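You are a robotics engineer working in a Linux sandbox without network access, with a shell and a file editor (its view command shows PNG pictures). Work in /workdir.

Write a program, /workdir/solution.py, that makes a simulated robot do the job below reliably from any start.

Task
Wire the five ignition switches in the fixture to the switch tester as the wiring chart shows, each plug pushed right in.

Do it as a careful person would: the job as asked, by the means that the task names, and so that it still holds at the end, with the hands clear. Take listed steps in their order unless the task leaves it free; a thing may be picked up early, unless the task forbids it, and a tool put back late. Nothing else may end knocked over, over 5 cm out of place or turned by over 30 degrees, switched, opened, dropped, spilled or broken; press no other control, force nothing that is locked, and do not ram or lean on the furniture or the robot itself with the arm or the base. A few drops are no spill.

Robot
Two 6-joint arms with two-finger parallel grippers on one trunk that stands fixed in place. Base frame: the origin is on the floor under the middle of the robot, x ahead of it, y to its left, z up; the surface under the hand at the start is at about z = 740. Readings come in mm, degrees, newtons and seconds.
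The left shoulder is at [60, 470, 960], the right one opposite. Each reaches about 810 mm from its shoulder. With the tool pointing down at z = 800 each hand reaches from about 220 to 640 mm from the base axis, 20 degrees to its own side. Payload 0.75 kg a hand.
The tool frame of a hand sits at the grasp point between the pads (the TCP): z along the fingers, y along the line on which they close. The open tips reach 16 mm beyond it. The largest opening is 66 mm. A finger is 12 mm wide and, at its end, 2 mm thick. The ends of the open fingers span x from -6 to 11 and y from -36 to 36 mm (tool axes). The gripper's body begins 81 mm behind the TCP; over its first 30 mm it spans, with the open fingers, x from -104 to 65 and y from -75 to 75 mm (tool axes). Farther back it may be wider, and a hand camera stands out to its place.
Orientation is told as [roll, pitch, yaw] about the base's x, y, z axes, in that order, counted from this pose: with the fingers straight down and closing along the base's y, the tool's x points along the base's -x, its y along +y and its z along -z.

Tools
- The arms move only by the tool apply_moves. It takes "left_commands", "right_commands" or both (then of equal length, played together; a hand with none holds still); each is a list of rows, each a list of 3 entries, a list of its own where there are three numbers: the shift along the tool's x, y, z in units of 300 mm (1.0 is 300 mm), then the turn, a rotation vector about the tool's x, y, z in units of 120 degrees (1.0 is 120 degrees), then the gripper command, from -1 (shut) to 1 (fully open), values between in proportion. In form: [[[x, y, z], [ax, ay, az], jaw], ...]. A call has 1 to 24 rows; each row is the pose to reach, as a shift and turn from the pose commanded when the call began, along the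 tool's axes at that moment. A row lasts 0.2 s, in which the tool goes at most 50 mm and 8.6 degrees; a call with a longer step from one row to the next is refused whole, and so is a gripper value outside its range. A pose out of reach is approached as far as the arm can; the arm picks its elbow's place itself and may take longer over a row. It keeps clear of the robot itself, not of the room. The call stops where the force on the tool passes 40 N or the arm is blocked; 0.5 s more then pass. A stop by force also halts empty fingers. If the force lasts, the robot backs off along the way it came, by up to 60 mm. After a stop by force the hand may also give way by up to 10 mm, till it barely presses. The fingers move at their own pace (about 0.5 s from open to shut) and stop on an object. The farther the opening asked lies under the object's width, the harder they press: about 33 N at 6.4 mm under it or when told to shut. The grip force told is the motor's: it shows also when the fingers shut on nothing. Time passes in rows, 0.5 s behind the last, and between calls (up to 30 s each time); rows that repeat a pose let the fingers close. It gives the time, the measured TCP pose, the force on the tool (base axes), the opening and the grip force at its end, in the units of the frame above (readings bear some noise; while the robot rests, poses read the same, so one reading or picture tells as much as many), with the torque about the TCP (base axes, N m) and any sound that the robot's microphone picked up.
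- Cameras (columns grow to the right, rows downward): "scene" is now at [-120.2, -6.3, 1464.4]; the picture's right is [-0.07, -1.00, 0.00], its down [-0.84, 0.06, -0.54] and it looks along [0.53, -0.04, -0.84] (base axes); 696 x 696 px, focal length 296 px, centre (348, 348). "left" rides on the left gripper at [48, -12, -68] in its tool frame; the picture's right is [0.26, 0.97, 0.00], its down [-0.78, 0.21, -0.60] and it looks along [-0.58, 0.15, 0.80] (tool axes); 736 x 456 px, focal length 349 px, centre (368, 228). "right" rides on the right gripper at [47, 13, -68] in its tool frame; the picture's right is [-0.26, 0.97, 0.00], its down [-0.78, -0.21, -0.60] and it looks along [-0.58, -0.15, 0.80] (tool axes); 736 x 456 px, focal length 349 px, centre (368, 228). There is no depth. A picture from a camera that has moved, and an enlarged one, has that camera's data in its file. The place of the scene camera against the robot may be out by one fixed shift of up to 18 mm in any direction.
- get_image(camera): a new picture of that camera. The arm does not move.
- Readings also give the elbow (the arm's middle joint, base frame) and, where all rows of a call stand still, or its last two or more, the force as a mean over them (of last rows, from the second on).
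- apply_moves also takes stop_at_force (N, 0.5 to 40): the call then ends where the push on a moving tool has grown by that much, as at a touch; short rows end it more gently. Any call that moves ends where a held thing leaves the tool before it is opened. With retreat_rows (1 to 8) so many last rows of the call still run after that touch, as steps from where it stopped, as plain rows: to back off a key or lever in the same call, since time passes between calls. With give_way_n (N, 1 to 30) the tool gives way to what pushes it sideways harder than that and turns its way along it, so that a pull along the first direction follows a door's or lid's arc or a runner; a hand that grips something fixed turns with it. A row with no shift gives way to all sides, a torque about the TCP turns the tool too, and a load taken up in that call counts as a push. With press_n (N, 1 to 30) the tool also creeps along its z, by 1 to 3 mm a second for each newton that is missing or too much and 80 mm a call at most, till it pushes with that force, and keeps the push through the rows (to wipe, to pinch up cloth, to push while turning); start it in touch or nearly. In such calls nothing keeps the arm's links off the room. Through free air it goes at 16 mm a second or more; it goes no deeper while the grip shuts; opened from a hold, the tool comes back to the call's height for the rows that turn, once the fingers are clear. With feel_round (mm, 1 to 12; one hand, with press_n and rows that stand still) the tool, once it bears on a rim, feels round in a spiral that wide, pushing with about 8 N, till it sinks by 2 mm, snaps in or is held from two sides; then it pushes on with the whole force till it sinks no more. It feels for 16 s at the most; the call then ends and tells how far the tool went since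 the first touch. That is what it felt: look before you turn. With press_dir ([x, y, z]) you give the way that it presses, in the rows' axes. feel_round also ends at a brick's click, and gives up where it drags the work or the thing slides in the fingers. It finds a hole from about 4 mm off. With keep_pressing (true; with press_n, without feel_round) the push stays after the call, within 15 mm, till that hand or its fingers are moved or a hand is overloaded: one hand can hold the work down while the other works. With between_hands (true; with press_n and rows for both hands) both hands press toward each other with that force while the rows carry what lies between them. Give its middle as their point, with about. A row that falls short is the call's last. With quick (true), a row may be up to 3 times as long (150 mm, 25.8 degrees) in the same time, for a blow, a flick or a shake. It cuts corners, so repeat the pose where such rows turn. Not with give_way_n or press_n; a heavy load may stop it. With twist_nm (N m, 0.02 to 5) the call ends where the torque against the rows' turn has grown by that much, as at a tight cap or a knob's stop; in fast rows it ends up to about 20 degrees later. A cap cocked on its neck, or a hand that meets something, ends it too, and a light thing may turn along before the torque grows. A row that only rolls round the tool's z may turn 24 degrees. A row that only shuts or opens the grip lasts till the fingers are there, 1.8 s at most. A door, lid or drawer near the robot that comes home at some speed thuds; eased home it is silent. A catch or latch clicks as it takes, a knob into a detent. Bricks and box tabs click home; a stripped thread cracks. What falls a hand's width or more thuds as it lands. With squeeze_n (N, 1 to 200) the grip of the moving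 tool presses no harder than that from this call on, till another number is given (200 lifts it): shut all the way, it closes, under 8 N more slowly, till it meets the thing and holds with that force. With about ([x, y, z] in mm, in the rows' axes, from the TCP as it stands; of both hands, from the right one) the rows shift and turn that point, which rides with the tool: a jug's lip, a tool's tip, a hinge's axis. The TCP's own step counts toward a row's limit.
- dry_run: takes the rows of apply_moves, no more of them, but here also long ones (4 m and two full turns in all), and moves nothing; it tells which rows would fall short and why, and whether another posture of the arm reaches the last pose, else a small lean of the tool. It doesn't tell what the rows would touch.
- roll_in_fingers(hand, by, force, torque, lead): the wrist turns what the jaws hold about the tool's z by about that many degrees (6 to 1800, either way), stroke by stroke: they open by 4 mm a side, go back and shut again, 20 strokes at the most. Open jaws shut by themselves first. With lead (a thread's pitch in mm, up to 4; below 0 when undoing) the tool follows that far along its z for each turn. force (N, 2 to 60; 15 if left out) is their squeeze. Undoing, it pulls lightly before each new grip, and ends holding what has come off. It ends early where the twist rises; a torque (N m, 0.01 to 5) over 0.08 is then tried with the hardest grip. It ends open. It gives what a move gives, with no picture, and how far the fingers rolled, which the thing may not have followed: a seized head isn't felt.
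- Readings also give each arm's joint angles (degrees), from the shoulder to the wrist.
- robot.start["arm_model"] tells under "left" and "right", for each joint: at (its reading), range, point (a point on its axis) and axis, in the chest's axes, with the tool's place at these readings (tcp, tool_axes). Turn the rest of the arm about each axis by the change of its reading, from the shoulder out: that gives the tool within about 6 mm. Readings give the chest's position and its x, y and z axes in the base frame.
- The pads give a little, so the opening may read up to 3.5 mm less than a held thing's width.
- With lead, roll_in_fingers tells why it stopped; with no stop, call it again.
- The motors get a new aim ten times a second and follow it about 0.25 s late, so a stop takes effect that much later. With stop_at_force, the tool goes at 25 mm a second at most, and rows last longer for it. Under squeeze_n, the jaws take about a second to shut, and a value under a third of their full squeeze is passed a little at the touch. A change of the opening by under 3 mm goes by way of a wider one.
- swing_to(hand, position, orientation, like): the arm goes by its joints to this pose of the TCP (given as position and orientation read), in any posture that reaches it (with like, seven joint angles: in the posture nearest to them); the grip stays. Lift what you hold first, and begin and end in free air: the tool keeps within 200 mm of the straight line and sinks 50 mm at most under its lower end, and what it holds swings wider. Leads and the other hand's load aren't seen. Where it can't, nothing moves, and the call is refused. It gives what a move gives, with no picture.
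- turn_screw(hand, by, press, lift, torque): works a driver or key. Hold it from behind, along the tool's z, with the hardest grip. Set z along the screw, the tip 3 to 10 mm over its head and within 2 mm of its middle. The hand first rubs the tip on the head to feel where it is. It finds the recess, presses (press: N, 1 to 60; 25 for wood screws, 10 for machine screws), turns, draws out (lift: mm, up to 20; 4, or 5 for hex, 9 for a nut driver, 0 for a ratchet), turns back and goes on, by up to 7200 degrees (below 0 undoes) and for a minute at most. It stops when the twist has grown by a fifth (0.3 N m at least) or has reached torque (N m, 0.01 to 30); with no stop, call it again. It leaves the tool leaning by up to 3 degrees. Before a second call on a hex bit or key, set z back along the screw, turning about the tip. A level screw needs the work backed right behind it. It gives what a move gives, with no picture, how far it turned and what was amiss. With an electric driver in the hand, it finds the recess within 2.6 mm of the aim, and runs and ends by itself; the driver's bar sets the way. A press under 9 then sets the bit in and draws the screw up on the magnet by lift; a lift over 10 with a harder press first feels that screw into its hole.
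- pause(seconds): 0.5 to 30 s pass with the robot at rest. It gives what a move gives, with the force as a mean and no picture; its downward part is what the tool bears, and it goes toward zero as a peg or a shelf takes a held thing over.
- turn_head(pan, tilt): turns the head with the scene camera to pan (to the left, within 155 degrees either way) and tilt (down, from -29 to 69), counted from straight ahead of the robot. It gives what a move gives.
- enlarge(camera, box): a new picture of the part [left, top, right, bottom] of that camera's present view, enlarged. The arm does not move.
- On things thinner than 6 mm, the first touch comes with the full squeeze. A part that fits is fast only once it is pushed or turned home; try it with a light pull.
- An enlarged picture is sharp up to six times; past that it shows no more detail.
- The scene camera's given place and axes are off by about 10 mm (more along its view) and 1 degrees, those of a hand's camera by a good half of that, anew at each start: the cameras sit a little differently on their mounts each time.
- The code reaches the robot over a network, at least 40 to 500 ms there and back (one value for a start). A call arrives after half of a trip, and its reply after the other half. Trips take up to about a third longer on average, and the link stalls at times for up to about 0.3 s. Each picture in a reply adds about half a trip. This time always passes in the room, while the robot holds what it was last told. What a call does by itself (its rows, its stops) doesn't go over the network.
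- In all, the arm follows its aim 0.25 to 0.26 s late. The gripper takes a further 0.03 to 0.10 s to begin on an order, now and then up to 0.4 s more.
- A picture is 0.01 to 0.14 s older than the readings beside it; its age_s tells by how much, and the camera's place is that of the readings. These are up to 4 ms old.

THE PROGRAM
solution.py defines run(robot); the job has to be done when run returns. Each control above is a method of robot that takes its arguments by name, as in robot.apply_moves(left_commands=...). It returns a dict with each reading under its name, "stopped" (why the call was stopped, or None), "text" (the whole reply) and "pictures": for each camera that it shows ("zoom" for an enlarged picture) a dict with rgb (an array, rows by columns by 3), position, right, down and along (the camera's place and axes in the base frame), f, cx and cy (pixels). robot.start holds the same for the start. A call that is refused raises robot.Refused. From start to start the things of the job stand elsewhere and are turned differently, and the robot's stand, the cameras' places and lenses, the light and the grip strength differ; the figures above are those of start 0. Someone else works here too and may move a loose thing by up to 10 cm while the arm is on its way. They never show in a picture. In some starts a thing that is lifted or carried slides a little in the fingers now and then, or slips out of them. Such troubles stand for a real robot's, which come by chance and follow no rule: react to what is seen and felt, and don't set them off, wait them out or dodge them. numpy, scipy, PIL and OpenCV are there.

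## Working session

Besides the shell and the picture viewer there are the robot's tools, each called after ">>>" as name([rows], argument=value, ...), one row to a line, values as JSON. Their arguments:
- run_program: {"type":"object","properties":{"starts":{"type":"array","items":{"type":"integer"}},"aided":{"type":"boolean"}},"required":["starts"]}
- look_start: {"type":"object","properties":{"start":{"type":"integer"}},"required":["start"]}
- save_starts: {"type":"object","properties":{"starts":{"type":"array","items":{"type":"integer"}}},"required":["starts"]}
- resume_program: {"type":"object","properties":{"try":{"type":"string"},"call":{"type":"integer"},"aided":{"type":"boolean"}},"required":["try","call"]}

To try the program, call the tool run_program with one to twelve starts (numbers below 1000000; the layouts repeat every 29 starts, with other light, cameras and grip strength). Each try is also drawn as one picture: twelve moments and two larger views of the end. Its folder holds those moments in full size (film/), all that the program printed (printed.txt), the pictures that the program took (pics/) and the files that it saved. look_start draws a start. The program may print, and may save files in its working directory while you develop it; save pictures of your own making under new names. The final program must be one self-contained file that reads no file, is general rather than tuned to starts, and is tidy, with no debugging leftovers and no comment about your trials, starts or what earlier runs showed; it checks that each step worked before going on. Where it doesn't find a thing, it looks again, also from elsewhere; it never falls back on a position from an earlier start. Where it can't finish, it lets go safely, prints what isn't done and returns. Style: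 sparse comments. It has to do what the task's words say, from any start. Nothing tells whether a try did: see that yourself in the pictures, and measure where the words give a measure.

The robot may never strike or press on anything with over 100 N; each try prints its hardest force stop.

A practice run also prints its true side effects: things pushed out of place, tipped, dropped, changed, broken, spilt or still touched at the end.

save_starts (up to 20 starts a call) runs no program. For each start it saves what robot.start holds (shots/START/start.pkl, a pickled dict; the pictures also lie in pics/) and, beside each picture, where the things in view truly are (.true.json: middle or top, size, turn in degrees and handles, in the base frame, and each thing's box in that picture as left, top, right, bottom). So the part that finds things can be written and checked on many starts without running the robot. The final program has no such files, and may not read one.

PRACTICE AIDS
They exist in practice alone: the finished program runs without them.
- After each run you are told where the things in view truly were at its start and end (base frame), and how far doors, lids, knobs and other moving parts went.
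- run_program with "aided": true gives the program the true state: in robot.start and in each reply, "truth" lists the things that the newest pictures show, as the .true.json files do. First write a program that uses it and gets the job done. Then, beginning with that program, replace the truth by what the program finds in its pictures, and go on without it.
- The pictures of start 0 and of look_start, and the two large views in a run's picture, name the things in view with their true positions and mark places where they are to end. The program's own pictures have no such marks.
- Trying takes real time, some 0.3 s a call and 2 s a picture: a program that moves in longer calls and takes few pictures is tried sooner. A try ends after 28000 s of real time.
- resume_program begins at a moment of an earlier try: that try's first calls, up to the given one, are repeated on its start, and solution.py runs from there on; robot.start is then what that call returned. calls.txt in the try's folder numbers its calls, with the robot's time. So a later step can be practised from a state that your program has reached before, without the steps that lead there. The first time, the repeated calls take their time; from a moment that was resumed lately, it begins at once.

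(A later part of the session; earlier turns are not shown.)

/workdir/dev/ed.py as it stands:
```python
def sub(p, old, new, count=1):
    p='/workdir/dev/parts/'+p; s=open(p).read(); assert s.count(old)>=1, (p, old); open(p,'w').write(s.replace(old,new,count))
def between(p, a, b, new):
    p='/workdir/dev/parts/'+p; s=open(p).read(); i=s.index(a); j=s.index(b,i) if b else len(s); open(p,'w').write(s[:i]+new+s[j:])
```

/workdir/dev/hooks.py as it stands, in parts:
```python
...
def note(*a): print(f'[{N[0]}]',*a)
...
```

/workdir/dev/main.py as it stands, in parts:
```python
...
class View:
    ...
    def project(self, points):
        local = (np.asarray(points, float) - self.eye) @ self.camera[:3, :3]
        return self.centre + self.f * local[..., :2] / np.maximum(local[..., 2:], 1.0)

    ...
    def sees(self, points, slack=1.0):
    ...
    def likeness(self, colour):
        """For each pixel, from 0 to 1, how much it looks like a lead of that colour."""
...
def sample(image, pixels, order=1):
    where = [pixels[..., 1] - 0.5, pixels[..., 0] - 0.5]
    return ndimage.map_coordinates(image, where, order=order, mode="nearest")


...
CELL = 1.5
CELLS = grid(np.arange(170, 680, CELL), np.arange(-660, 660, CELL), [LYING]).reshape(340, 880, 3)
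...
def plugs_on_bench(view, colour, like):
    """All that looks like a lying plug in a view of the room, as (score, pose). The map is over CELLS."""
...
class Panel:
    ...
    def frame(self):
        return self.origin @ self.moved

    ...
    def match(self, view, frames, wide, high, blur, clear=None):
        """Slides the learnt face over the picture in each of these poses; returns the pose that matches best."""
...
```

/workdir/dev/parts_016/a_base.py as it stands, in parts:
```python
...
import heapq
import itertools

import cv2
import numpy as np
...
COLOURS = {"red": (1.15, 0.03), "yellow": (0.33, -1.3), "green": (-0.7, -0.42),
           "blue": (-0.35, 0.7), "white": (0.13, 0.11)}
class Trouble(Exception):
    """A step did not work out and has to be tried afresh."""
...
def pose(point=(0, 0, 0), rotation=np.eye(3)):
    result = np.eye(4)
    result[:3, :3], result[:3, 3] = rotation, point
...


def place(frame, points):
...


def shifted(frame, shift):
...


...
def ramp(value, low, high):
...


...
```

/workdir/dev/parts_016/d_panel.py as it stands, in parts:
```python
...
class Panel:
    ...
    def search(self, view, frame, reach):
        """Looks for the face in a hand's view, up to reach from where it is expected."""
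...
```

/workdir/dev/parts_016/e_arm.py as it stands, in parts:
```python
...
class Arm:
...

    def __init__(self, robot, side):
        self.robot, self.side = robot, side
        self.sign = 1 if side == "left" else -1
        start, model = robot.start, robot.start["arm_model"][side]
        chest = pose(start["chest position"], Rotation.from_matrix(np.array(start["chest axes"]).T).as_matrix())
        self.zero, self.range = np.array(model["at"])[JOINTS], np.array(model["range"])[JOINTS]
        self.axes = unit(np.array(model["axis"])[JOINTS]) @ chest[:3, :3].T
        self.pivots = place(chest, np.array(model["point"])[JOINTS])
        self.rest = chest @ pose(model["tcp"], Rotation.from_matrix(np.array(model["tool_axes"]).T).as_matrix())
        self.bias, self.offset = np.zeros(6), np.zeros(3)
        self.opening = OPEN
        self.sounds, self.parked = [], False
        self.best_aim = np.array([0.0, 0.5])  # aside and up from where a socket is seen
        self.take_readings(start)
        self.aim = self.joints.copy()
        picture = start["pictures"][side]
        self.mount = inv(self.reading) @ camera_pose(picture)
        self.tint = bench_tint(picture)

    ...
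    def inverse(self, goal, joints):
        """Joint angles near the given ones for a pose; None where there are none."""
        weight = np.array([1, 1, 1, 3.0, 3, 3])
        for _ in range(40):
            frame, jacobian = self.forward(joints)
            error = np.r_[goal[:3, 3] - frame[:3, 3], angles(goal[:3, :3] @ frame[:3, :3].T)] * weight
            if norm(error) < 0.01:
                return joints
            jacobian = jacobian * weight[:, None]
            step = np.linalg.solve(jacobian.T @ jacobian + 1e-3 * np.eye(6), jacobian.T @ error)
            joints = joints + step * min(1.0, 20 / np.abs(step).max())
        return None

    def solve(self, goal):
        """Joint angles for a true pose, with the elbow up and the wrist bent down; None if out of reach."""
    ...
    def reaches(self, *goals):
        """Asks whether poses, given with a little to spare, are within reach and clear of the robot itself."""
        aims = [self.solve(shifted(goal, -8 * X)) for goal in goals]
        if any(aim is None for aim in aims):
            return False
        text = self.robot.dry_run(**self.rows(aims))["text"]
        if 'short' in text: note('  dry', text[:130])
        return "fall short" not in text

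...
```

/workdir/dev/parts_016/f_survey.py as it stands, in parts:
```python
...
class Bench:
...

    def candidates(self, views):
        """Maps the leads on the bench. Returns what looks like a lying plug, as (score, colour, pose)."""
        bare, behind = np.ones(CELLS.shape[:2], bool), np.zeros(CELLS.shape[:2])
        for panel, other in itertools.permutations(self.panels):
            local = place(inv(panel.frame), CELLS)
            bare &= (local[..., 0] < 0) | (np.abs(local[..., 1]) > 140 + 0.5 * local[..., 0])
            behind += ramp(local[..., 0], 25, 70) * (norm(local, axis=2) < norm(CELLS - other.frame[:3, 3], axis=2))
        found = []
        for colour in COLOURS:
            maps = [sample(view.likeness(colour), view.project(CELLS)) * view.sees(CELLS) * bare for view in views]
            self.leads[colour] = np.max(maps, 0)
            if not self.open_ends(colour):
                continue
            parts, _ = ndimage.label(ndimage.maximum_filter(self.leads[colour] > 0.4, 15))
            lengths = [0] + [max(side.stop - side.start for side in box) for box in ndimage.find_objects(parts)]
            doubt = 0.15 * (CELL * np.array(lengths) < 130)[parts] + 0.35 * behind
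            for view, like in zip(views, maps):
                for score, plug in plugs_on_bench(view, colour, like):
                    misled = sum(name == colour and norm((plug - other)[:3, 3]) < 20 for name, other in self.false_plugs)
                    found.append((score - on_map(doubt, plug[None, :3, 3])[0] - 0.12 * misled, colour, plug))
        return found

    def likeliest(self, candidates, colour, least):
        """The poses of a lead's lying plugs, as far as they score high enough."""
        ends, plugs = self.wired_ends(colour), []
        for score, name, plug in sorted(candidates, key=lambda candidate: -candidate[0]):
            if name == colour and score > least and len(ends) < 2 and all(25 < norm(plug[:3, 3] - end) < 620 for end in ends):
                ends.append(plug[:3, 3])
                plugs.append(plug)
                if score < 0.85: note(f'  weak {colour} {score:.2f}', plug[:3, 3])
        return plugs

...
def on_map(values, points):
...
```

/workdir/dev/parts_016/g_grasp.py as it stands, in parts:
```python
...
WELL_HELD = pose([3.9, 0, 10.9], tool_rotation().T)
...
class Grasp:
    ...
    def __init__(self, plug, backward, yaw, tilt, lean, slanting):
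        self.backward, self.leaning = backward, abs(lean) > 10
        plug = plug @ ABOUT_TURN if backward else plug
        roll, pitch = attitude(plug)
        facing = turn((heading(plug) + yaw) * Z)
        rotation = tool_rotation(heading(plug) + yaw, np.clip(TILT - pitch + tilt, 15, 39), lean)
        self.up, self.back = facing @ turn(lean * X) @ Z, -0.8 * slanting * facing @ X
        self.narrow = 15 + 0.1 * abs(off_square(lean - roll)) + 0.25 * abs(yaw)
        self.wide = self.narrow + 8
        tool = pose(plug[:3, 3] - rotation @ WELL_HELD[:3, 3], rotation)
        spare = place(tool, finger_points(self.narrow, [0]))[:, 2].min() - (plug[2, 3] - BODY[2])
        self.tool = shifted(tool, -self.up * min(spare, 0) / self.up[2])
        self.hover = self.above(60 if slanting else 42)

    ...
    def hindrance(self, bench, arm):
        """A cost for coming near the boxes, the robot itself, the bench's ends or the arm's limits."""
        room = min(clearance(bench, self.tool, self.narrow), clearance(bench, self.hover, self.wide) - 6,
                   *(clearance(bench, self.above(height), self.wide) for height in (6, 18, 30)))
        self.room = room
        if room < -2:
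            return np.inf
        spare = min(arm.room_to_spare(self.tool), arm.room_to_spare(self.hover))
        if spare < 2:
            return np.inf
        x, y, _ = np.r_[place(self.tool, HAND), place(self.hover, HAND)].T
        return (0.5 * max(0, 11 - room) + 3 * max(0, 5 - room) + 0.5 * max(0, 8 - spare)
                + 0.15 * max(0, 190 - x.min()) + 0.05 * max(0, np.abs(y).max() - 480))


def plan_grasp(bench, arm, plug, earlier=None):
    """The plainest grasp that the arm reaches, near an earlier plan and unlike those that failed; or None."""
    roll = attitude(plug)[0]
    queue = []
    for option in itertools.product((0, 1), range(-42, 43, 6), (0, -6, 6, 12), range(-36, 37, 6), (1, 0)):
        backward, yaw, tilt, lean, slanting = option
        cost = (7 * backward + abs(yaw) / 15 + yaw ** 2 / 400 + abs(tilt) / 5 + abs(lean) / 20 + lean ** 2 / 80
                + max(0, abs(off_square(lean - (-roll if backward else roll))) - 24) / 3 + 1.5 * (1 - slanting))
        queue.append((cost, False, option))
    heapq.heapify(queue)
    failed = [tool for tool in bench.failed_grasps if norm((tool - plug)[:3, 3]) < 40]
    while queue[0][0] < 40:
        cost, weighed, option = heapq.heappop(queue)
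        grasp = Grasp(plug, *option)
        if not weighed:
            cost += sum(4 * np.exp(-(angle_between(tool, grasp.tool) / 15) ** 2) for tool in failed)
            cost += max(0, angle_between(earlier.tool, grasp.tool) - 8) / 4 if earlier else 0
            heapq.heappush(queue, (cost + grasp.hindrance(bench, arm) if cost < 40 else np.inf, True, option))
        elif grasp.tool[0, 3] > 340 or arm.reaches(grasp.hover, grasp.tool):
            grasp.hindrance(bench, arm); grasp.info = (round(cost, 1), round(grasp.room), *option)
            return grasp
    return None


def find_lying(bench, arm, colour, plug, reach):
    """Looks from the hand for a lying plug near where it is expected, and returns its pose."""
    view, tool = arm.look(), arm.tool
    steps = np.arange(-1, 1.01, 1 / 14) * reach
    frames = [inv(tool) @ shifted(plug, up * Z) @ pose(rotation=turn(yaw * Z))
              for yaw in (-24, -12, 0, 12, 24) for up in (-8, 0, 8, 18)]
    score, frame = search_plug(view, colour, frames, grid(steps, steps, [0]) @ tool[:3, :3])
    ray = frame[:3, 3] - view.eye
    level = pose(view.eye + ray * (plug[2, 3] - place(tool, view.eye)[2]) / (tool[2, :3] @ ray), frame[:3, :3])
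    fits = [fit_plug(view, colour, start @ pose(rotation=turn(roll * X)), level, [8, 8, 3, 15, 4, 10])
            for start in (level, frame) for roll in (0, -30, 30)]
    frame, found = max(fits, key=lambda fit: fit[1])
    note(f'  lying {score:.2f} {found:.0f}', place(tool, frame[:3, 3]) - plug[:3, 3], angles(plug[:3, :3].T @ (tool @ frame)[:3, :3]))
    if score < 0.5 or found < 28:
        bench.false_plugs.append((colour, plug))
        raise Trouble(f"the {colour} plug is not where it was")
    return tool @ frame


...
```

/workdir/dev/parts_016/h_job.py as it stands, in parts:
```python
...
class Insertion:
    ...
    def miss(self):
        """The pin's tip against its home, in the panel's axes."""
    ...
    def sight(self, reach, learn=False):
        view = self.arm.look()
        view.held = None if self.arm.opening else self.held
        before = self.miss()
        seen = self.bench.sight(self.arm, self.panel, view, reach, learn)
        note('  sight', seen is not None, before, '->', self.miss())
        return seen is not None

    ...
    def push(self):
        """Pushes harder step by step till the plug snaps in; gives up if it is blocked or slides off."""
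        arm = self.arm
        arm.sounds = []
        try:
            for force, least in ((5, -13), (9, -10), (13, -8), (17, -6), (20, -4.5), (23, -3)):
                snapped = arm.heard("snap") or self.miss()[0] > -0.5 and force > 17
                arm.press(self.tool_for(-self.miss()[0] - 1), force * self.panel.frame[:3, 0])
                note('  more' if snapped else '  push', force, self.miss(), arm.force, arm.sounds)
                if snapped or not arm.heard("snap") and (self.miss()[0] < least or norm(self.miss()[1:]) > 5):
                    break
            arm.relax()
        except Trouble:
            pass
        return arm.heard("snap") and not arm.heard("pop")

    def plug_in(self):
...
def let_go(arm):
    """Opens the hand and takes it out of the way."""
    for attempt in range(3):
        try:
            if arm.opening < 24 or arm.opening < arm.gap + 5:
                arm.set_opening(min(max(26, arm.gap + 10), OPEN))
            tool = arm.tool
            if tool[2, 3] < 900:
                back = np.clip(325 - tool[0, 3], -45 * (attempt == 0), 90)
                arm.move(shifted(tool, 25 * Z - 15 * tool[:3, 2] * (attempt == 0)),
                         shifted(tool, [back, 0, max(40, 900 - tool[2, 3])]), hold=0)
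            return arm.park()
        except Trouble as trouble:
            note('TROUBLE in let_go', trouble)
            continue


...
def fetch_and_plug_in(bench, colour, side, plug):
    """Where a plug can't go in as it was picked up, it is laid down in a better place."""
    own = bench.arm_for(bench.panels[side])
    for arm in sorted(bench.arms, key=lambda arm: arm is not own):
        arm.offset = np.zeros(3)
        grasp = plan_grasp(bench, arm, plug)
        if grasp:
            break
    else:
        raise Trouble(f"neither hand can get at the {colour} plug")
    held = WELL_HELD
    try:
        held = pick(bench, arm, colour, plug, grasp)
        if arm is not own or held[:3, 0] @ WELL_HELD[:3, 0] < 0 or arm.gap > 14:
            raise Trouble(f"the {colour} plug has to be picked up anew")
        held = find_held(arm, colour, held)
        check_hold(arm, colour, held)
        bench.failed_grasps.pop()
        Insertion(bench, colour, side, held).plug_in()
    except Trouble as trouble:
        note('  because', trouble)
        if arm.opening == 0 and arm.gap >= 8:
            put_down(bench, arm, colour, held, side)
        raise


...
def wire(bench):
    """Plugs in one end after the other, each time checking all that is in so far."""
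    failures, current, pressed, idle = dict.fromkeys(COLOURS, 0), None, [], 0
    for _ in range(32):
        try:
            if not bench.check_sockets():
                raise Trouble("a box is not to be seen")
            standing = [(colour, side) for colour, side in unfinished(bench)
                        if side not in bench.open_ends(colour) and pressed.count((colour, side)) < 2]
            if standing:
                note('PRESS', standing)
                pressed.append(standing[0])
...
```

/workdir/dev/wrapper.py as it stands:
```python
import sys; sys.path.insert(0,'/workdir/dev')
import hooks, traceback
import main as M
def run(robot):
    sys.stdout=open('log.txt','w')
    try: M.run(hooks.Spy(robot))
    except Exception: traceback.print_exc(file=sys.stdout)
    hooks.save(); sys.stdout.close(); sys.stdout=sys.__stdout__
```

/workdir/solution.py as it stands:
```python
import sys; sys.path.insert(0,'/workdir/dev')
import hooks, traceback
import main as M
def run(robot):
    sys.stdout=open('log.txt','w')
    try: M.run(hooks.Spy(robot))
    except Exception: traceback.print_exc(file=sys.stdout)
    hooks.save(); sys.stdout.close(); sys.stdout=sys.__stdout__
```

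View /workdir/view/a.png

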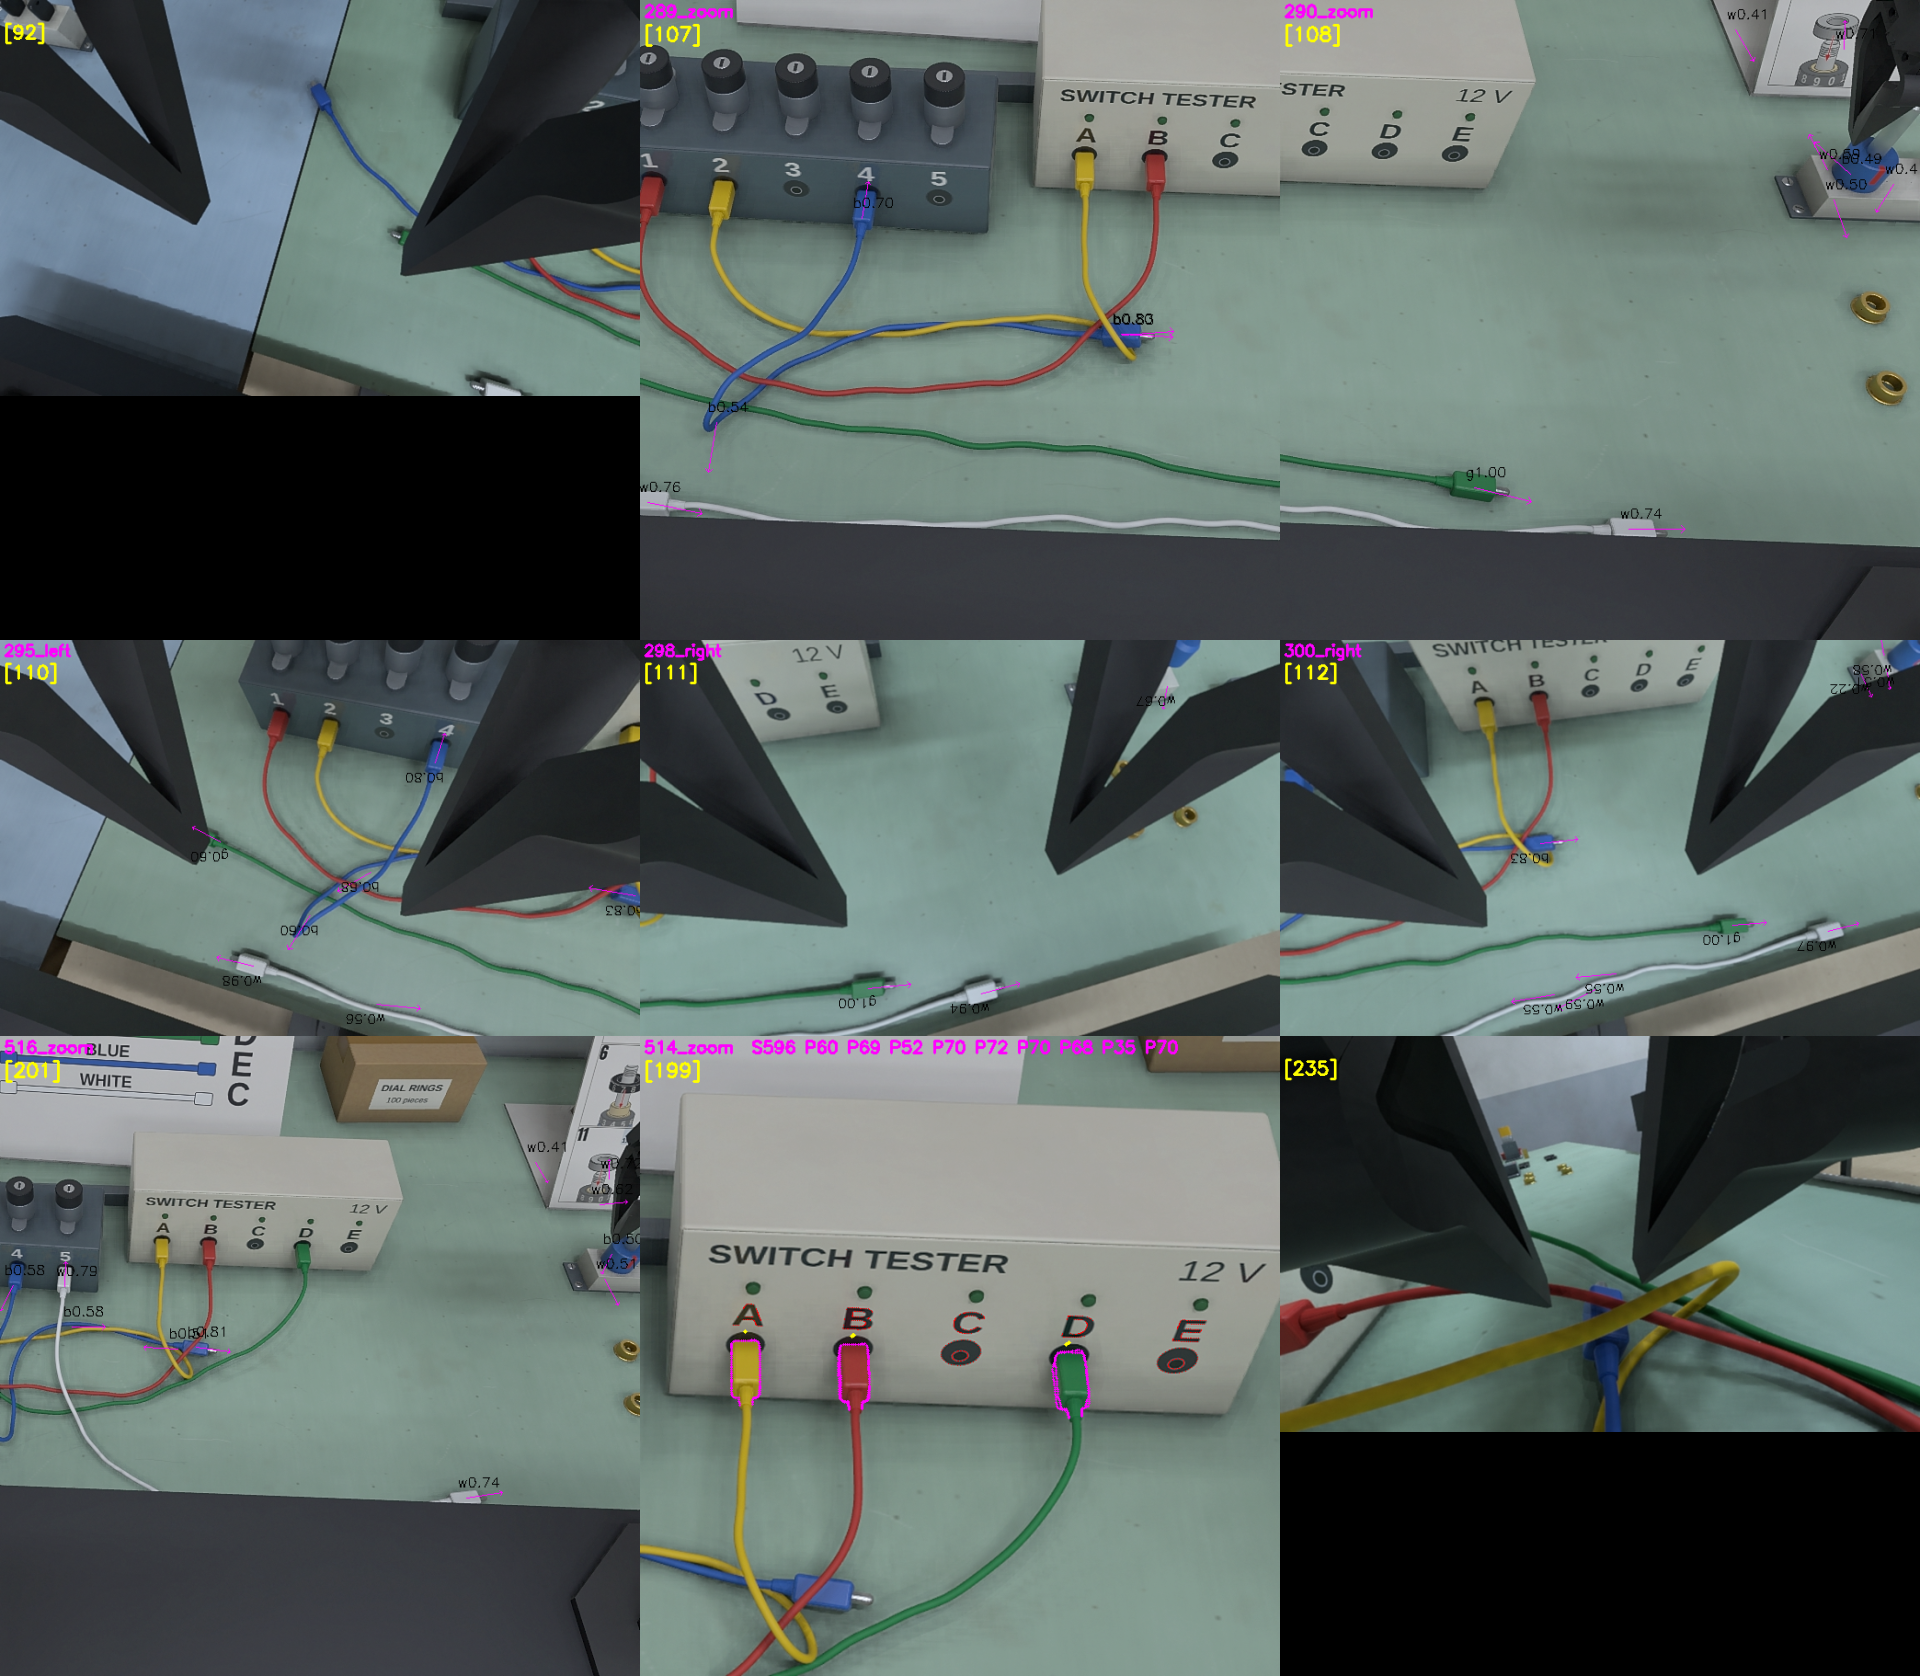

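```bash
cd /workdir; for s in 14 10 21 27; do echo "== $s"; grep -vE "depth|face|aim|push|more|sight|dry" runs/017_start$s/log.txt | grep -B7 "because" | grep -vE "TROUBLE|put down|^--|enter" | tr -s ' ' | cut -c1-230; done
```

```text
== 14
[107] held 58 [ 1.8 -0.1 -0.9] [ 0.3 -4.4 -0.2] gap 11.8
[112] green 0 [231.5 125.6 746.4] 76
[113] lying 1.00 74 [-1.9 -1.6 2.3] [-0.1 1.6 2.4]
[114] lying 1.00 72 [-0.2 0.2 -1.1] [ 0.3 -0.6 -0.1]
[114] grasp 5.9 37 0 12 0 6 1 err [ 0.8 -1.2 3.5] [ 2.1 0.8 10.5]
 !! call 349 t 669.5 None ["left hand out of reach, approached as far as the arm can: row 2 (row 2: the arm would meet the robot's body; short by 5.0 mm and 0.0 degrees)"]
[114] because the left arm was stopped: out of reach
[118] green 0 [231.5 125.6 746.4] 76
[119] lying 0.99 67 [-2.2 0. 0.9] [0.2 0.2 1.8]
[120] lying 1.00 65 [ 0.3 -0.7 0.1] [-0.2 -0. 0.1]
[120] grasp 8.3 34 0 0 0 12 1 err [ 0.4 0.5 -0.8] [ 1.1 -0.5 5.8]
 !! call 366 t 746.1 None ["left hand out of reach, approached as far as the arm can: row 2 (row 2: the arm would meet the robot's body; short by 4.0 mm and 0.0 degrees)"]
[120] because the left arm was stopped: out of reach
[124] green 0 [231.5 125.6 746.4] 76
[125] lying 1.00 80 [-2.3 -1.2 1.5] [3.5 0.2 1.7]
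[126] lying 1.00 72 [ 0.6 -0.6 0.6] [2.4 2.3 1.7]
[126] grasp 8.1 39 0 30 0 12 1 err [ 0.7 0.7 -1.6] [ 1.2 -1.9 2.4]
[126] down 23.3 err [ 2.7 3. -0.8] [-4.3 10.8 12.6]
[127] held 46 [-5.7 -0.2 -0.3] [-0.8 -0.5 -0.2] gap 11.9
[127] because the green plug lies badly in the fingers
== 10
[51] blue 1 [423.1 -24.8 746.4] -60
[52] lying 1.00 73 [ 2.1 0. -2.1] [-1.1 -0.9 -1.4]
[53] lying 1.00 68 [-0.3 -0.2 0.4] [ 0.4 -0.2 -0. ]
[53] grasp 2.9 35 0 18 0 6 1 err [ 0.9 -0.9 -0.7] [-4.1 -8.2 1.9]
[53] down 20.8 err [ 1.4 -0.8 1.5] [ -9.9 -15.2 9.9]
[54] held 54 [-5.1 0. -1. ] [-0.9 1.3 -1. ] gap 11.9
[54] because the blue plug lies badly in the fingers
[78] red 0 [395.4 207. 746.4] 80
[79] lying 0.96 68 [ 0.2 1.2 -0.7] [-0.9 -0.2 3.1]
[80] lying 1.00 60 [-0.2 -0.6 0.9] [0.3 0.2 0.2]
[80] grasp 0.0 39 0 0 0 0 1 err [ 2. -0.7 -1.8] [0.1 0.7 2.2]
[80] down 14.3 err [ 3.3 -0.1 1.4] [-8.2 9. 10.7]
[81] held 52 [-4.9 0. -0.1] [-0.4 1.8 -0. ] gap 11.7
[81] because the red plug lies badly in the fingers
[95] white 0 [285.1 384.8 746.4] 100
[96] lying 0.95 66 [-1.4 1.4 -3. ] [-5.3 -4.1 -2.7]
[97] lying 0.93 49 [-0.4 1.4 0.3] [-0.4 1.3 0.7]
[97] grasp 0.0 34 0 0 0 0 1 err [ 0.6 -1. -0.3] [-2.4 2. 3.8]
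[97] down 16.0 err [-0.2 -2.8 3.3] [-1.9 0.7 23.4]
[98] held 30 [-2.9 0.3 -1.7] [-0.1 2.3 -0.9] gap 11.8
[100] held 50 [-5.6 -0.1 0.1] [-0.2 4.1 0.3] gap 11.8
[100] because the white plug lies badly in the fingers
== 21
[50] red 0 [430.6 169.5 746.4] 60
[51] lying 0.91 57 [-0.4 0.4 -0.2] [-2.3 -2.1 2.3]
[52] lying 0.98 54 [-1.1 -1. 0.4] [-2.6 4.6 -3.7]
[52] grasp 13.9 5 0 -42 12 6 1 err [-1. -1. -1.4] [-3.7 3. 3.2]
[52] down 26.9 err [-0.3 -1.6 0.4] [ 0.4 -2.6 3.4]
[53] held 14 [-1.7 -0.2 -0.1] [-0.4 17.4 0.3] gap 12.0
[53] because the red plug was not seen in the fingers
[62] red 0 [374. 103.1 746.4] 32
[63] lying 0.99 68 [ 3.5 1.7 -3.8] [-0. -4.4 1.2]
[64] lying 1.00 66 [-0.7 -0.7 1.1] [ 0.1 0.1 -0. ]
[64] grasp 0.0 33 0 0 0 0 1 err [ 0.8 1. -2.2] [-3.7 6.4 2.9]
[64] down 15.3 err [ 1.7 -2.3 3. ] [-0.7 2.8 9.2]
[65] held 49 [-4.1 0. -0.1] [ 0.1 4.1 -0.1] gap 11.6
[67] held 48 [-4.6 -0.1 0.3] [-0.4 4.9 -0.1] gap 11.6
[67] because the red plug lies badly in the fingers
== 27
[18] yellow 1 [ 520.6 -239.6 746.4] -80
[19] lying 0.98 79 [-1.6 0.3 0.6] [-0.8 2.7 -3. ]
[20] lying 1.00 74 [-0.2 0.2 0.9] [ 0.4 -0.3 0.1]
[20] grasp 11.5 9 0 18 0 24 1 err [ 0.3 -1.6 -2. ] [-5.7 -4. 2.9]
[20] down 22.9 err [-0.4 0.1 -0.2] [-10.5 -6.1 9.2]
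[21] held 54 [ 2.6 -0.4 -8.5] [-1.8 -2.7 -1. ] gap 11.9
[21] because the yellow plug lies badly in the fingers
```

```bash
cd /workdir; for r in 016_start28 016_start3 017_start13 017_start21; do echo == $r; grep -E "PRESS|depth|more|push|held" runs/$r/log.txt | python3 -c "
import sys,re
L=sys.stdin.read().splitlines()
for i,l in enumerate(L):
    if 'PRESS' in l:
        c=re.search(r\"'(\w+)', (\d)\",l); col,side=c.group(1),int(c.group(2))
        prev=[x for x in L[:i] if 'depth '+col in x][-4:]; nxt=[x for x in L[i:] if 'depth '+col in x][:2]
        pu=[x for x in L[i+1:i+9] if 'depth' not in x and 'PRESS' not in x]
        print(l); print('\n'.join(' '.join(x.split()) for x in prev+pu[:1]+pu[-1:]+nxt))
"; done
```

```text
== 016_start28
[87] PRESS [('green', 0)]
[86] depth green 1.00 66 [-0.8 0.1 0. ] [ 1.5 -1.2 0.4]
[90] held 46 [ 1.6 -0.1 1.7] [-0.4 -2.1 1.4] gap 12.0
[90] push 23 [-0.5 -0.4 0. ] [-29.5 3.8 9.1] []
[91] depth green 1.00 68 [-0.5 0.1 -0. ] [1.4 1.1 0.3]
[101] depth green 1.00 66 [-0.5 0.1 0. ] [1.1 1.5 0.4]
== 016_start3
[84] PRESS [('white', 1)]
[67] depth white 1.00 78 [-0.1 0.1 -0. ] [-0.7 -1.4 -0.5]
[73] depth white 1.00 77 [-0.2 0.1 -0. ] [-0.8 -0.9 -0.6]
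[83] depth white 1.00 78 [-0.2 0.1 -0. ] [-0.8 -1.1 -0.6]
[84] depth white 0.91 77 [-0.9 0. 0. ] [-0.7 -3. 0.6]
[87] held 52 [-0.2 0.1 -0.6] [ 0.6 -3.1 -1.2] gap 12.2
[87] more 20 [ 0.2 -0.5 0.1] [-25.6 -4.1 8.1] []
[88] depth white 1.00 77 [-0.2 0.1 -0. ] [-0.8 -0.9 -0.6]
[89] depth white 0.91 78 [-0.3 -0. 0. ] [-0.6 -0.1 0.2]
[99] PRESS [('red', 1)]
[99] depth red 1.00 58 [-0.9 -0.9 0.6] [-10.4 -3.5 -1.3]
[102] held 52 [ 1.8 -0. 1.8] [ 0.1 -3.4 1.1] gap 12.2
[102] more 20 [ 0.4 0.2 -0.2] [-23.5 -3.3 6.6] []
[104] depth red 0.98 60 [-0.1 -0.1 0. ] [-2.5 -0.3 -0.1]
[113] depth red 0.99 76 [-0.2 0. 0. ] [ 6.6 -1.3 0.2]
== 017_start13
[96] PRESS [('green', 1)]
[86] depth green 1.00 54 [-0.7 -0.1 0. ] [-9.4 0.6 -0.3]
[95] depth green 1.00 74 [-0.5 0. -0. ] [-1.1 -0.7 -1.1]
[96] depth green 1.00 56 [-1.1 -0.8 0.6] [-16.6 0.5 -1.8]
[99] held 44 [0.8 0. 0.2] [ 0.1 -1.1 0.2] gap 11.7
[99] more 20 [ 0.3 -0.5 0.1] [-24.5 -2.7 10.1] []
[100] depth green 1.00 74 [-0.6 0. -0. ] [-1.2 -0.6 -1. ]
[101] depth green 1.00 53 [-0.8 -0.8 0.6] [-16.9 0.8 -1.9]
[101] PRESS [('green', 1)]
[95] depth green 1.00 74 [-0.5 0. -0. ] [-1.1 -0.7 -1.1]
[96] depth green 1.00 56 [-1.1 -0.8 0.6] [-16.6 0.5 -1.8]
[100] depth green 1.00 74 [-0.6 0. -0. ] [-1.2 -0.6 -1. ]
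[101] depth green 1.00 53 [-0.8 -0.8 0.6] [-16.9 0.8 -1.9]
[104] held 44 [ 0.2 0. -0.5] [ 0.4 -0.4 -1.5] gap 11.9
[104] more 20 [ 0.1 -0.9 0.4] [-25.1 -2.3 6.8] []
[105] depth green 1.00 74 [-0.5 0. -0. ] [-0.9 -0.7 -0.8]
[106] depth green 1.00 68 [-0.4 -0. 0. ] [-6.8 0.6 -0.4]
== 017_start21
[55] PRESS [('yellow', 0)]
[47] depth yellow 1.00 78 [ 0. -0. 0.] [-1.1 -1.3 -0.9]
[48] depth yellow 1.00 74 [-0.3 0. 0. ] [-0.7 -1. 0.7]
[54] depth yellow 1.00 78 [-1.4 -0.1 0. ] [-4.9 -0.2 2.3]
[55] depth yellow 1.00 68 [-0.4 -0.4 0.2] [-4.6 -0.7 0.1]
[58] held 59 [ 0.2 -0.1 2.9] [-0.6 -0.6 1. ] gap 12.1
[58] push 23 [-1.3 -0.6 0.5] [-25.4 1.9 6.8] []
[59] depth yellow 1.00 79 [-0. -0.1 0. ] [-1.6 -1.8 -0.5]
[60] depth yellow 1.00 72 [-0.2 0. 0. ] [-0.8 -1.1 0.7]
```

```bash
cd /workdir/dev && python3 - <<'EOF'
from ed import *
between('f_survey.py','    def candidates','    def likeliest','''    def candidates(self, views):
        """Maps the leads on the bench. Returns what looks like a lying plug, as (score, colour, pose)."""
        bare, behind = np.ones(CELLS.shape[:2], bool), np.zeros(CELLS.shape[:2])
        for panel, other in itertools.permutations(self.panels):
            local = place(inv(panel.frame), CELLS)
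            bare &= (local[..., 0] < -2) | (np.abs(local[..., 1]) > 138 + 0.5 * local[..., 0])
            behind += ramp(local[..., 0], 25, 70) * (norm(local, axis=2) < norm(CELLS - other.frame[:3, 3], axis=2))
        maps = {colour: [sample(view.likeness(colour), view.project(CELLS)) * view.sees(CELLS) * bare for view in views]
                for colour in COLOURS}
        self.leads = {colour: np.max(maps[colour], 0) for colour in COLOURS}
        parts, _ = ndimage.label(ndimage.maximum_filter(np.max(list(self.leads.values()), 0) > 0.4, 15))
        lengths = [0] + [max(side.stop - side.start for side in box) for box in ndimage.find_objects(parts)]
        without_cable = (CELL * np.array(lengths) < 130)[parts]
        doubt = 0.15 * without_cable + 0.35 * behind + ~bare
        found = []
        for colour in filter(self.open_ends, COLOURS):
            for view, like in zip(views, maps[colour]):
                for score, plug in plugs_on_bench(view, colour, like):
                    misled = sum(name == colour and norm((plug - other)[:3, 3]) < 20 for name, other in self.false_plugs)
                    found.append((score - on_map(doubt, plug[None, :3, 3])[0] - 0.12 * misled, colour, plug))
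        return found

''')
sub('e_arm.py','self.solve(shifted(goal, -8 * X))','self.solve(shifted(goal, [-9, 0, -10]))')
sub('g_grasp.py','''        tool = pose(plug[:3, 3] - rotation @ WELL_HELD[:3, 3], rotation)''','''        tool = pose(place(plug, -1.5 * X) - rotation @ WELL_HELD[:3, 3], rotation)''')
sub('g_grasp.py','        self.room = room\n','        self.room = room  #DEBUG\n')
sub('g_grasp.py','round(grasp.room), *option)','round(grasp.room), *option)  #DEBUG')
sub('h_job.py','''    else:
        raise Trouble(f"neither hand''','''    else:
        bench.false_plugs.append((colour, plug))
        raise Trouble(f"neither hand''')
sub('h_job.py','        before = self.miss()\n','        before = self.miss()  #DEBUG\n')
sub('h_job.py','''        except Trouble as trouble:
            note('TROUBLE in let_go', trouble)
''','''        except Trouble:
            note('TROUBLE in let_go', sys.exception())
''')
sub('h_job.py','''    except Trouble as trouble:
        note('  because', trouble)
''','''    except Trouble:
        note('  because', sys.exception())
''')
sub('h_job.py','''        except Trouble as trouble:
            note('TROUBLE', trouble)
''','''        except Trouble:
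            note('TROUBLE', sys.exception())
            continue
''')
sub('a_base.py','import itertools\n','import itertools\nimport sys  #DEBUG\n')
sub('h_job.py','for _ in range(32):','for _ in range(40):')
EOF
cat > final.py <<'EOF'
"""main.py -> final.txt without debug lines; reports unused names."""
import re,ast,sys
out=[l for l in open('/workdir/dev/main.py') if not (re.match(r'\s*(if .*: )?note\(',l) or '#DEBUG' in l)]
s=re.sub(r'\n{4,}','\n\n\n',''.join(out)).rstrip('\n')+'\n'
t=ast.parse(s); open('/workdir/dev/final_solution.py','w').write(s)
loads={n.id for n in ast.walk(t) if isinstance(n,ast.Name) and isinstance(n.ctx,ast.Load)}|{n.attr for n in ast.walk(t) if isinstance(n,ast.Attribute) and isinstance(n.ctx,ast.Load)}
import builtins
stores={n.id for n in ast.walk(t) if isinstance(n,ast.Name) and isinstance(n.ctx,ast.Store)}|{n.name for n in ast.walk(t) if isinstance(n,(ast.FunctionDef,ast.ClassDef))}|{a.arg for n in ast.walk(t) if isinstance(n,ast.arguments) for a in n.args+[x for x in (n.vararg,n.kwarg) if x]}|{(a.asname or a.name) for n in ast.walk(t) if isinstance(n,(ast.Import,ast.ImportFrom)) for a in n.names}|{n.name for n in ast.walk(t) if isinstance(n,ast.ExceptHandler) and n.name}
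attrs={n.attr for n in ast.walk(t) if isinstance(n,ast.Attribute) and isinstance(n.ctx,ast.Store)}
print('undefined',{n.id for n in ast.walk(t) if isinstance(n,ast.Name) and isinstance(n.ctx,ast.Load)}-stores-set(dir(builtins)))
print('unused',(stores|attrs)-loads-{'_','run','__init__'})
for f in ast.walk(t):
    if isinstance(f,ast.FunctionDef):
        st={n.id for n in ast.walk(f) if isinstance(n,ast.Name) and isinstance(n.ctx,ast.Store)}|{a.arg for a in f.args.args}; ld={n.id for n in ast.walk(f) if isinstance(n,ast.Name) and isinstance(n.ctx,ast.Load)}
        if st-ld-{'_','self'}: print(' in',f.name,st-ld-{'_','self'})
print(len(s.splitlines()),'lines; long:',[i+1 for i,l in enumerate(s.splitlines()) if len(l)>120])
EOF
sh build.sh; python3 final.py
```

```text
undefined {'hold'}
unused set()
1495 lines; long: [695, 975, 1014, 1022, 1065, 1392, 1402]
```

```bash
cd /workdir && cp dev/final_solution.py solution.py && grep -c "note" solution.py; grep -n "note" solution.py
```

```text
1
702:        """Takes note that a point seen in the tool frame lies at a known place."""
```

>>> run_program(starts=[19,20])

```text
start 19: the program ran to its end; ended at 634 s after 367 calls; force stops 0; side effects: none; picture: runs/018_start19/film.png
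truly, at the start (base frame, mm): red lead middle [316.0, -60.0, 743.0]; red plug middle [328.0, 208.0, 746.0], turned 118.0 degrees; red plug middle [331.0, -331.0, 746.0], turned 23.0 degrees; yellow lead middle [473.0, -13.0, 743.0]; yellow plug middle [462.0, 258.0, 746.0], turned -69.0 degrees; yellow plug middle [484.0, -285.0, 746.0], turned -162.0 degrees; green lead middle [375.0, 15.0, 743.0]; green plug middle [359.0, 287.0, 746.0], turned -106.0 degrees; green plug middle [400.0, -255.0, 746.0], turned -98.0 degrees; blue lead middle [395.0, 127.0, 743.0]; blue plug middle [387.0, 399.0, 746.0], turned 79.0 degrees; blue plug middle [412.0, -143.0, 746.0], turned 116.0 degrees; white lead middle [292.0, -12.0, 745.0]; white plug middle [316.0, 257.0, 746.0], turned -1.0 degrees; white plug middle [285.0, -281.0, 746.0], turned -167.0 degrees; switch tester middle [588.0, -80.0, 797.0], turned -90.0 degrees
truly, at the end (base frame, mm): red lead middle [438.0, 140.0, 761.0]; red plug middle [530.0, 340.0, 779.0], turned 82.0 degrees; red plug middle [530.0, -30.0, 780.0], turned -92.0 degrees; yellow lead middle [426.0, 115.0, 758.0]; yellow plug middle [530.0, 290.0, 779.0], turned 70.0 degrees; yellow plug middle [530.0, 20.0, 780.0], turned -91.0 degrees; green lead middle [427.0, 55.0, 755.0]; green plug middle [531.0, 240.0, 780.0], turned 86.0 degrees; green plug middle [531.0, -130.0, 780.0], turned 99.0 degrees; blue lead middle [427.0, 6.0, 754.0]; blue plug middle [531.0, 190.0, 780.0], turned 14.0 degrees; blue plug middle [531.0, -180.0, 780.0], turned 155.0 degrees; white lead middle [404.0, 17.0, 758.0]; white plug middle [530.0, 140.0, 779.0], turned -91.0 degrees; white plug middle [530.0, -80.0, 779.0], turned -90.0 degrees; dial hub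 middle [383.0, -450.0, 745.0], turned -90.0 degrees
All five switches are wired as the chart shows.

start 20: the program ran to its end; ended at 586 s after 372 calls; force stops 0; side effects: none; picture: runs/018_start20/film.png
truly, at the start (base frame, mm): red lead middle [352.0, -85.0, 743.0]; red plug middle [384.0, 185.0, 747.0], turned -100.0 degrees; red plug middle [338.0, -355.0, 746.0], turned -55.0 degrees; yellow lead middle [421.0, -74.0, 743.0]; yellow plug middle [468.0, 193.0, 746.0], turned -84.0 degrees; yellow plug middle [375.0, -341.0, 746.0], turned -116.0 degrees; green lead middle [298.0, -14.0, 743.0]; green plug middle [306.0, 257.0, 746.0], turned -147.0 degrees; green plug middle [289.0, -286.0, 746.0], turned -71.0 degrees; blue lead middle [380.0, -14.0, 743.0]; blue plug middle [356.0, 257.0, 746.0], turned 108.0 degrees; blue plug middle [408.0, -284.0, 747.0], turned -80.0 degrees; white lead middle [416.0, 103.0, 743.0]; white plug middle [451.0, 370.0, 746.0], turned -157.0 degrees; white plug middle [362.0, -161.0, 747.0], turned -108.0 degrees; switch tester middle [588.0, -130.0, 797.0], turned -90.0 degrees
truly, at the end (base frame, mm): red lead middle [406.0, 63.0, 758.0]; red plug middle [500.0, 253.0, 779.0], turned -6.0 degrees; red plug middle [530.0, -80.0, 780.0], turned 136.0 degrees; yellow lead middle [399.0, 43.0, 757.0]; yellow plug middle [506.0, 203.0, 780.0], turned -83.0 degrees; yellow plug middle [530.0, -30.0, 780.0], turned -92.0 degrees; green lead middle [403.0, -15.0, 763.0]; green plug middle [511.0, 153.0, 780.0], turned 85.0 degrees; green plug middle [531.0, -180.0, 780.0], turned 71.0 degrees; blue lead middle [407.0, -67.0, 756.0]; blue plug middle [517.0, 104.0, 780.0], turned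 18.0 degrees; blue plug middle [531.0, -230.0, 780.0], turned 163.0 degrees; white lead middle [403.0, 3.0, 759.0]; white plug middle [523.0, 54.0, 780.0], turned -77.0 degrees; white plug middle [530.0, -130.0, 780.0], turned -90.0 degrees; dial hub middle [383.0, -500.0, 745.0], turned -90.0 degrees
All five switches are wired as the chart shows.
```

View /workdir/runs/018_start19/film.png

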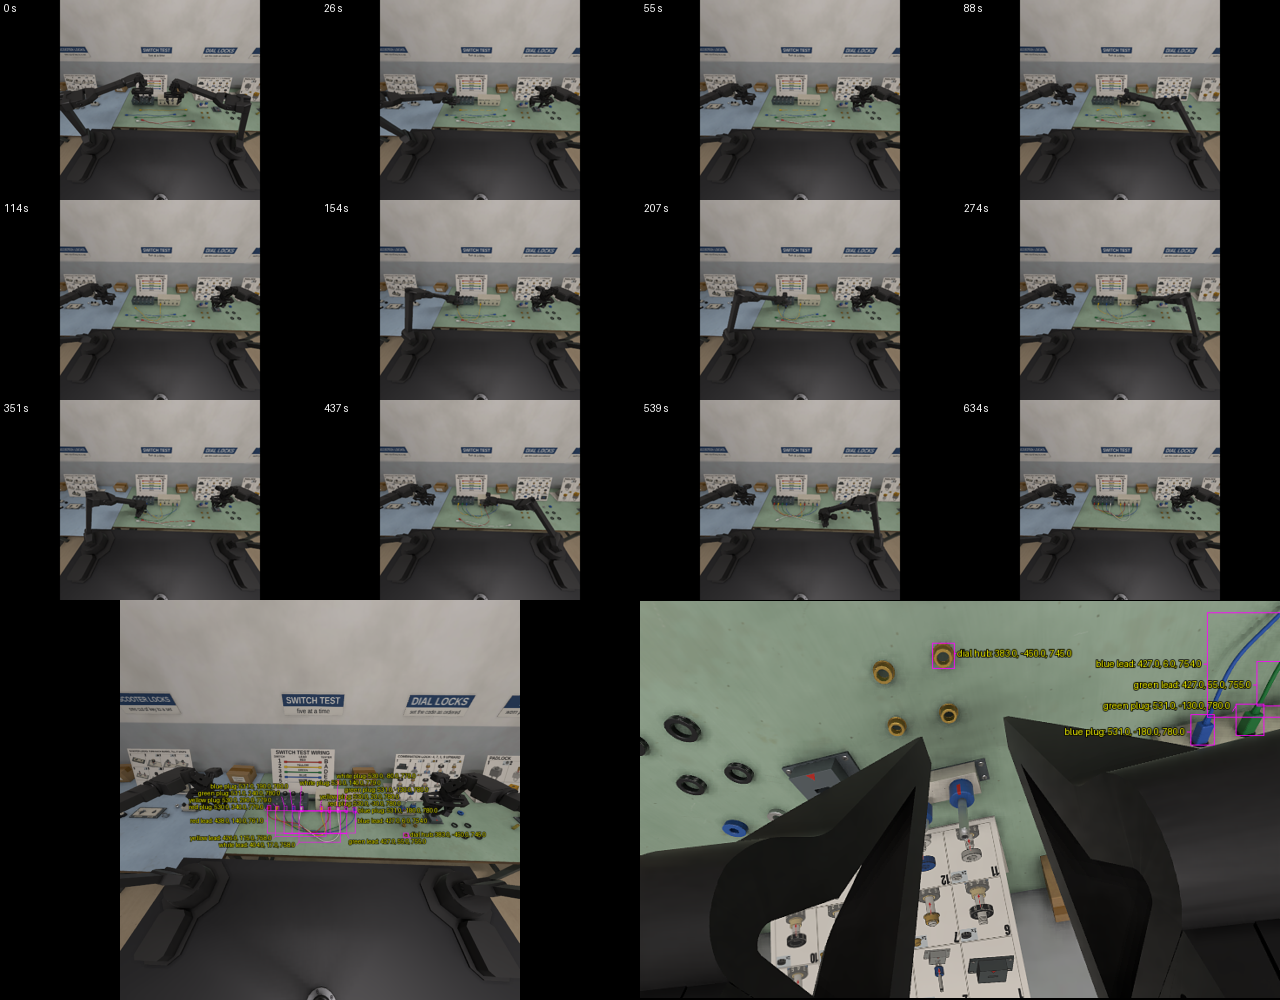

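```bash
cd /workdir && cp solution.py dev/solution_018.py && cp dev/wrapper.py solution.py && rm -rf dev/parts_018 && cp -r dev/parts dev/parts_018
```

```text
(no output)
```

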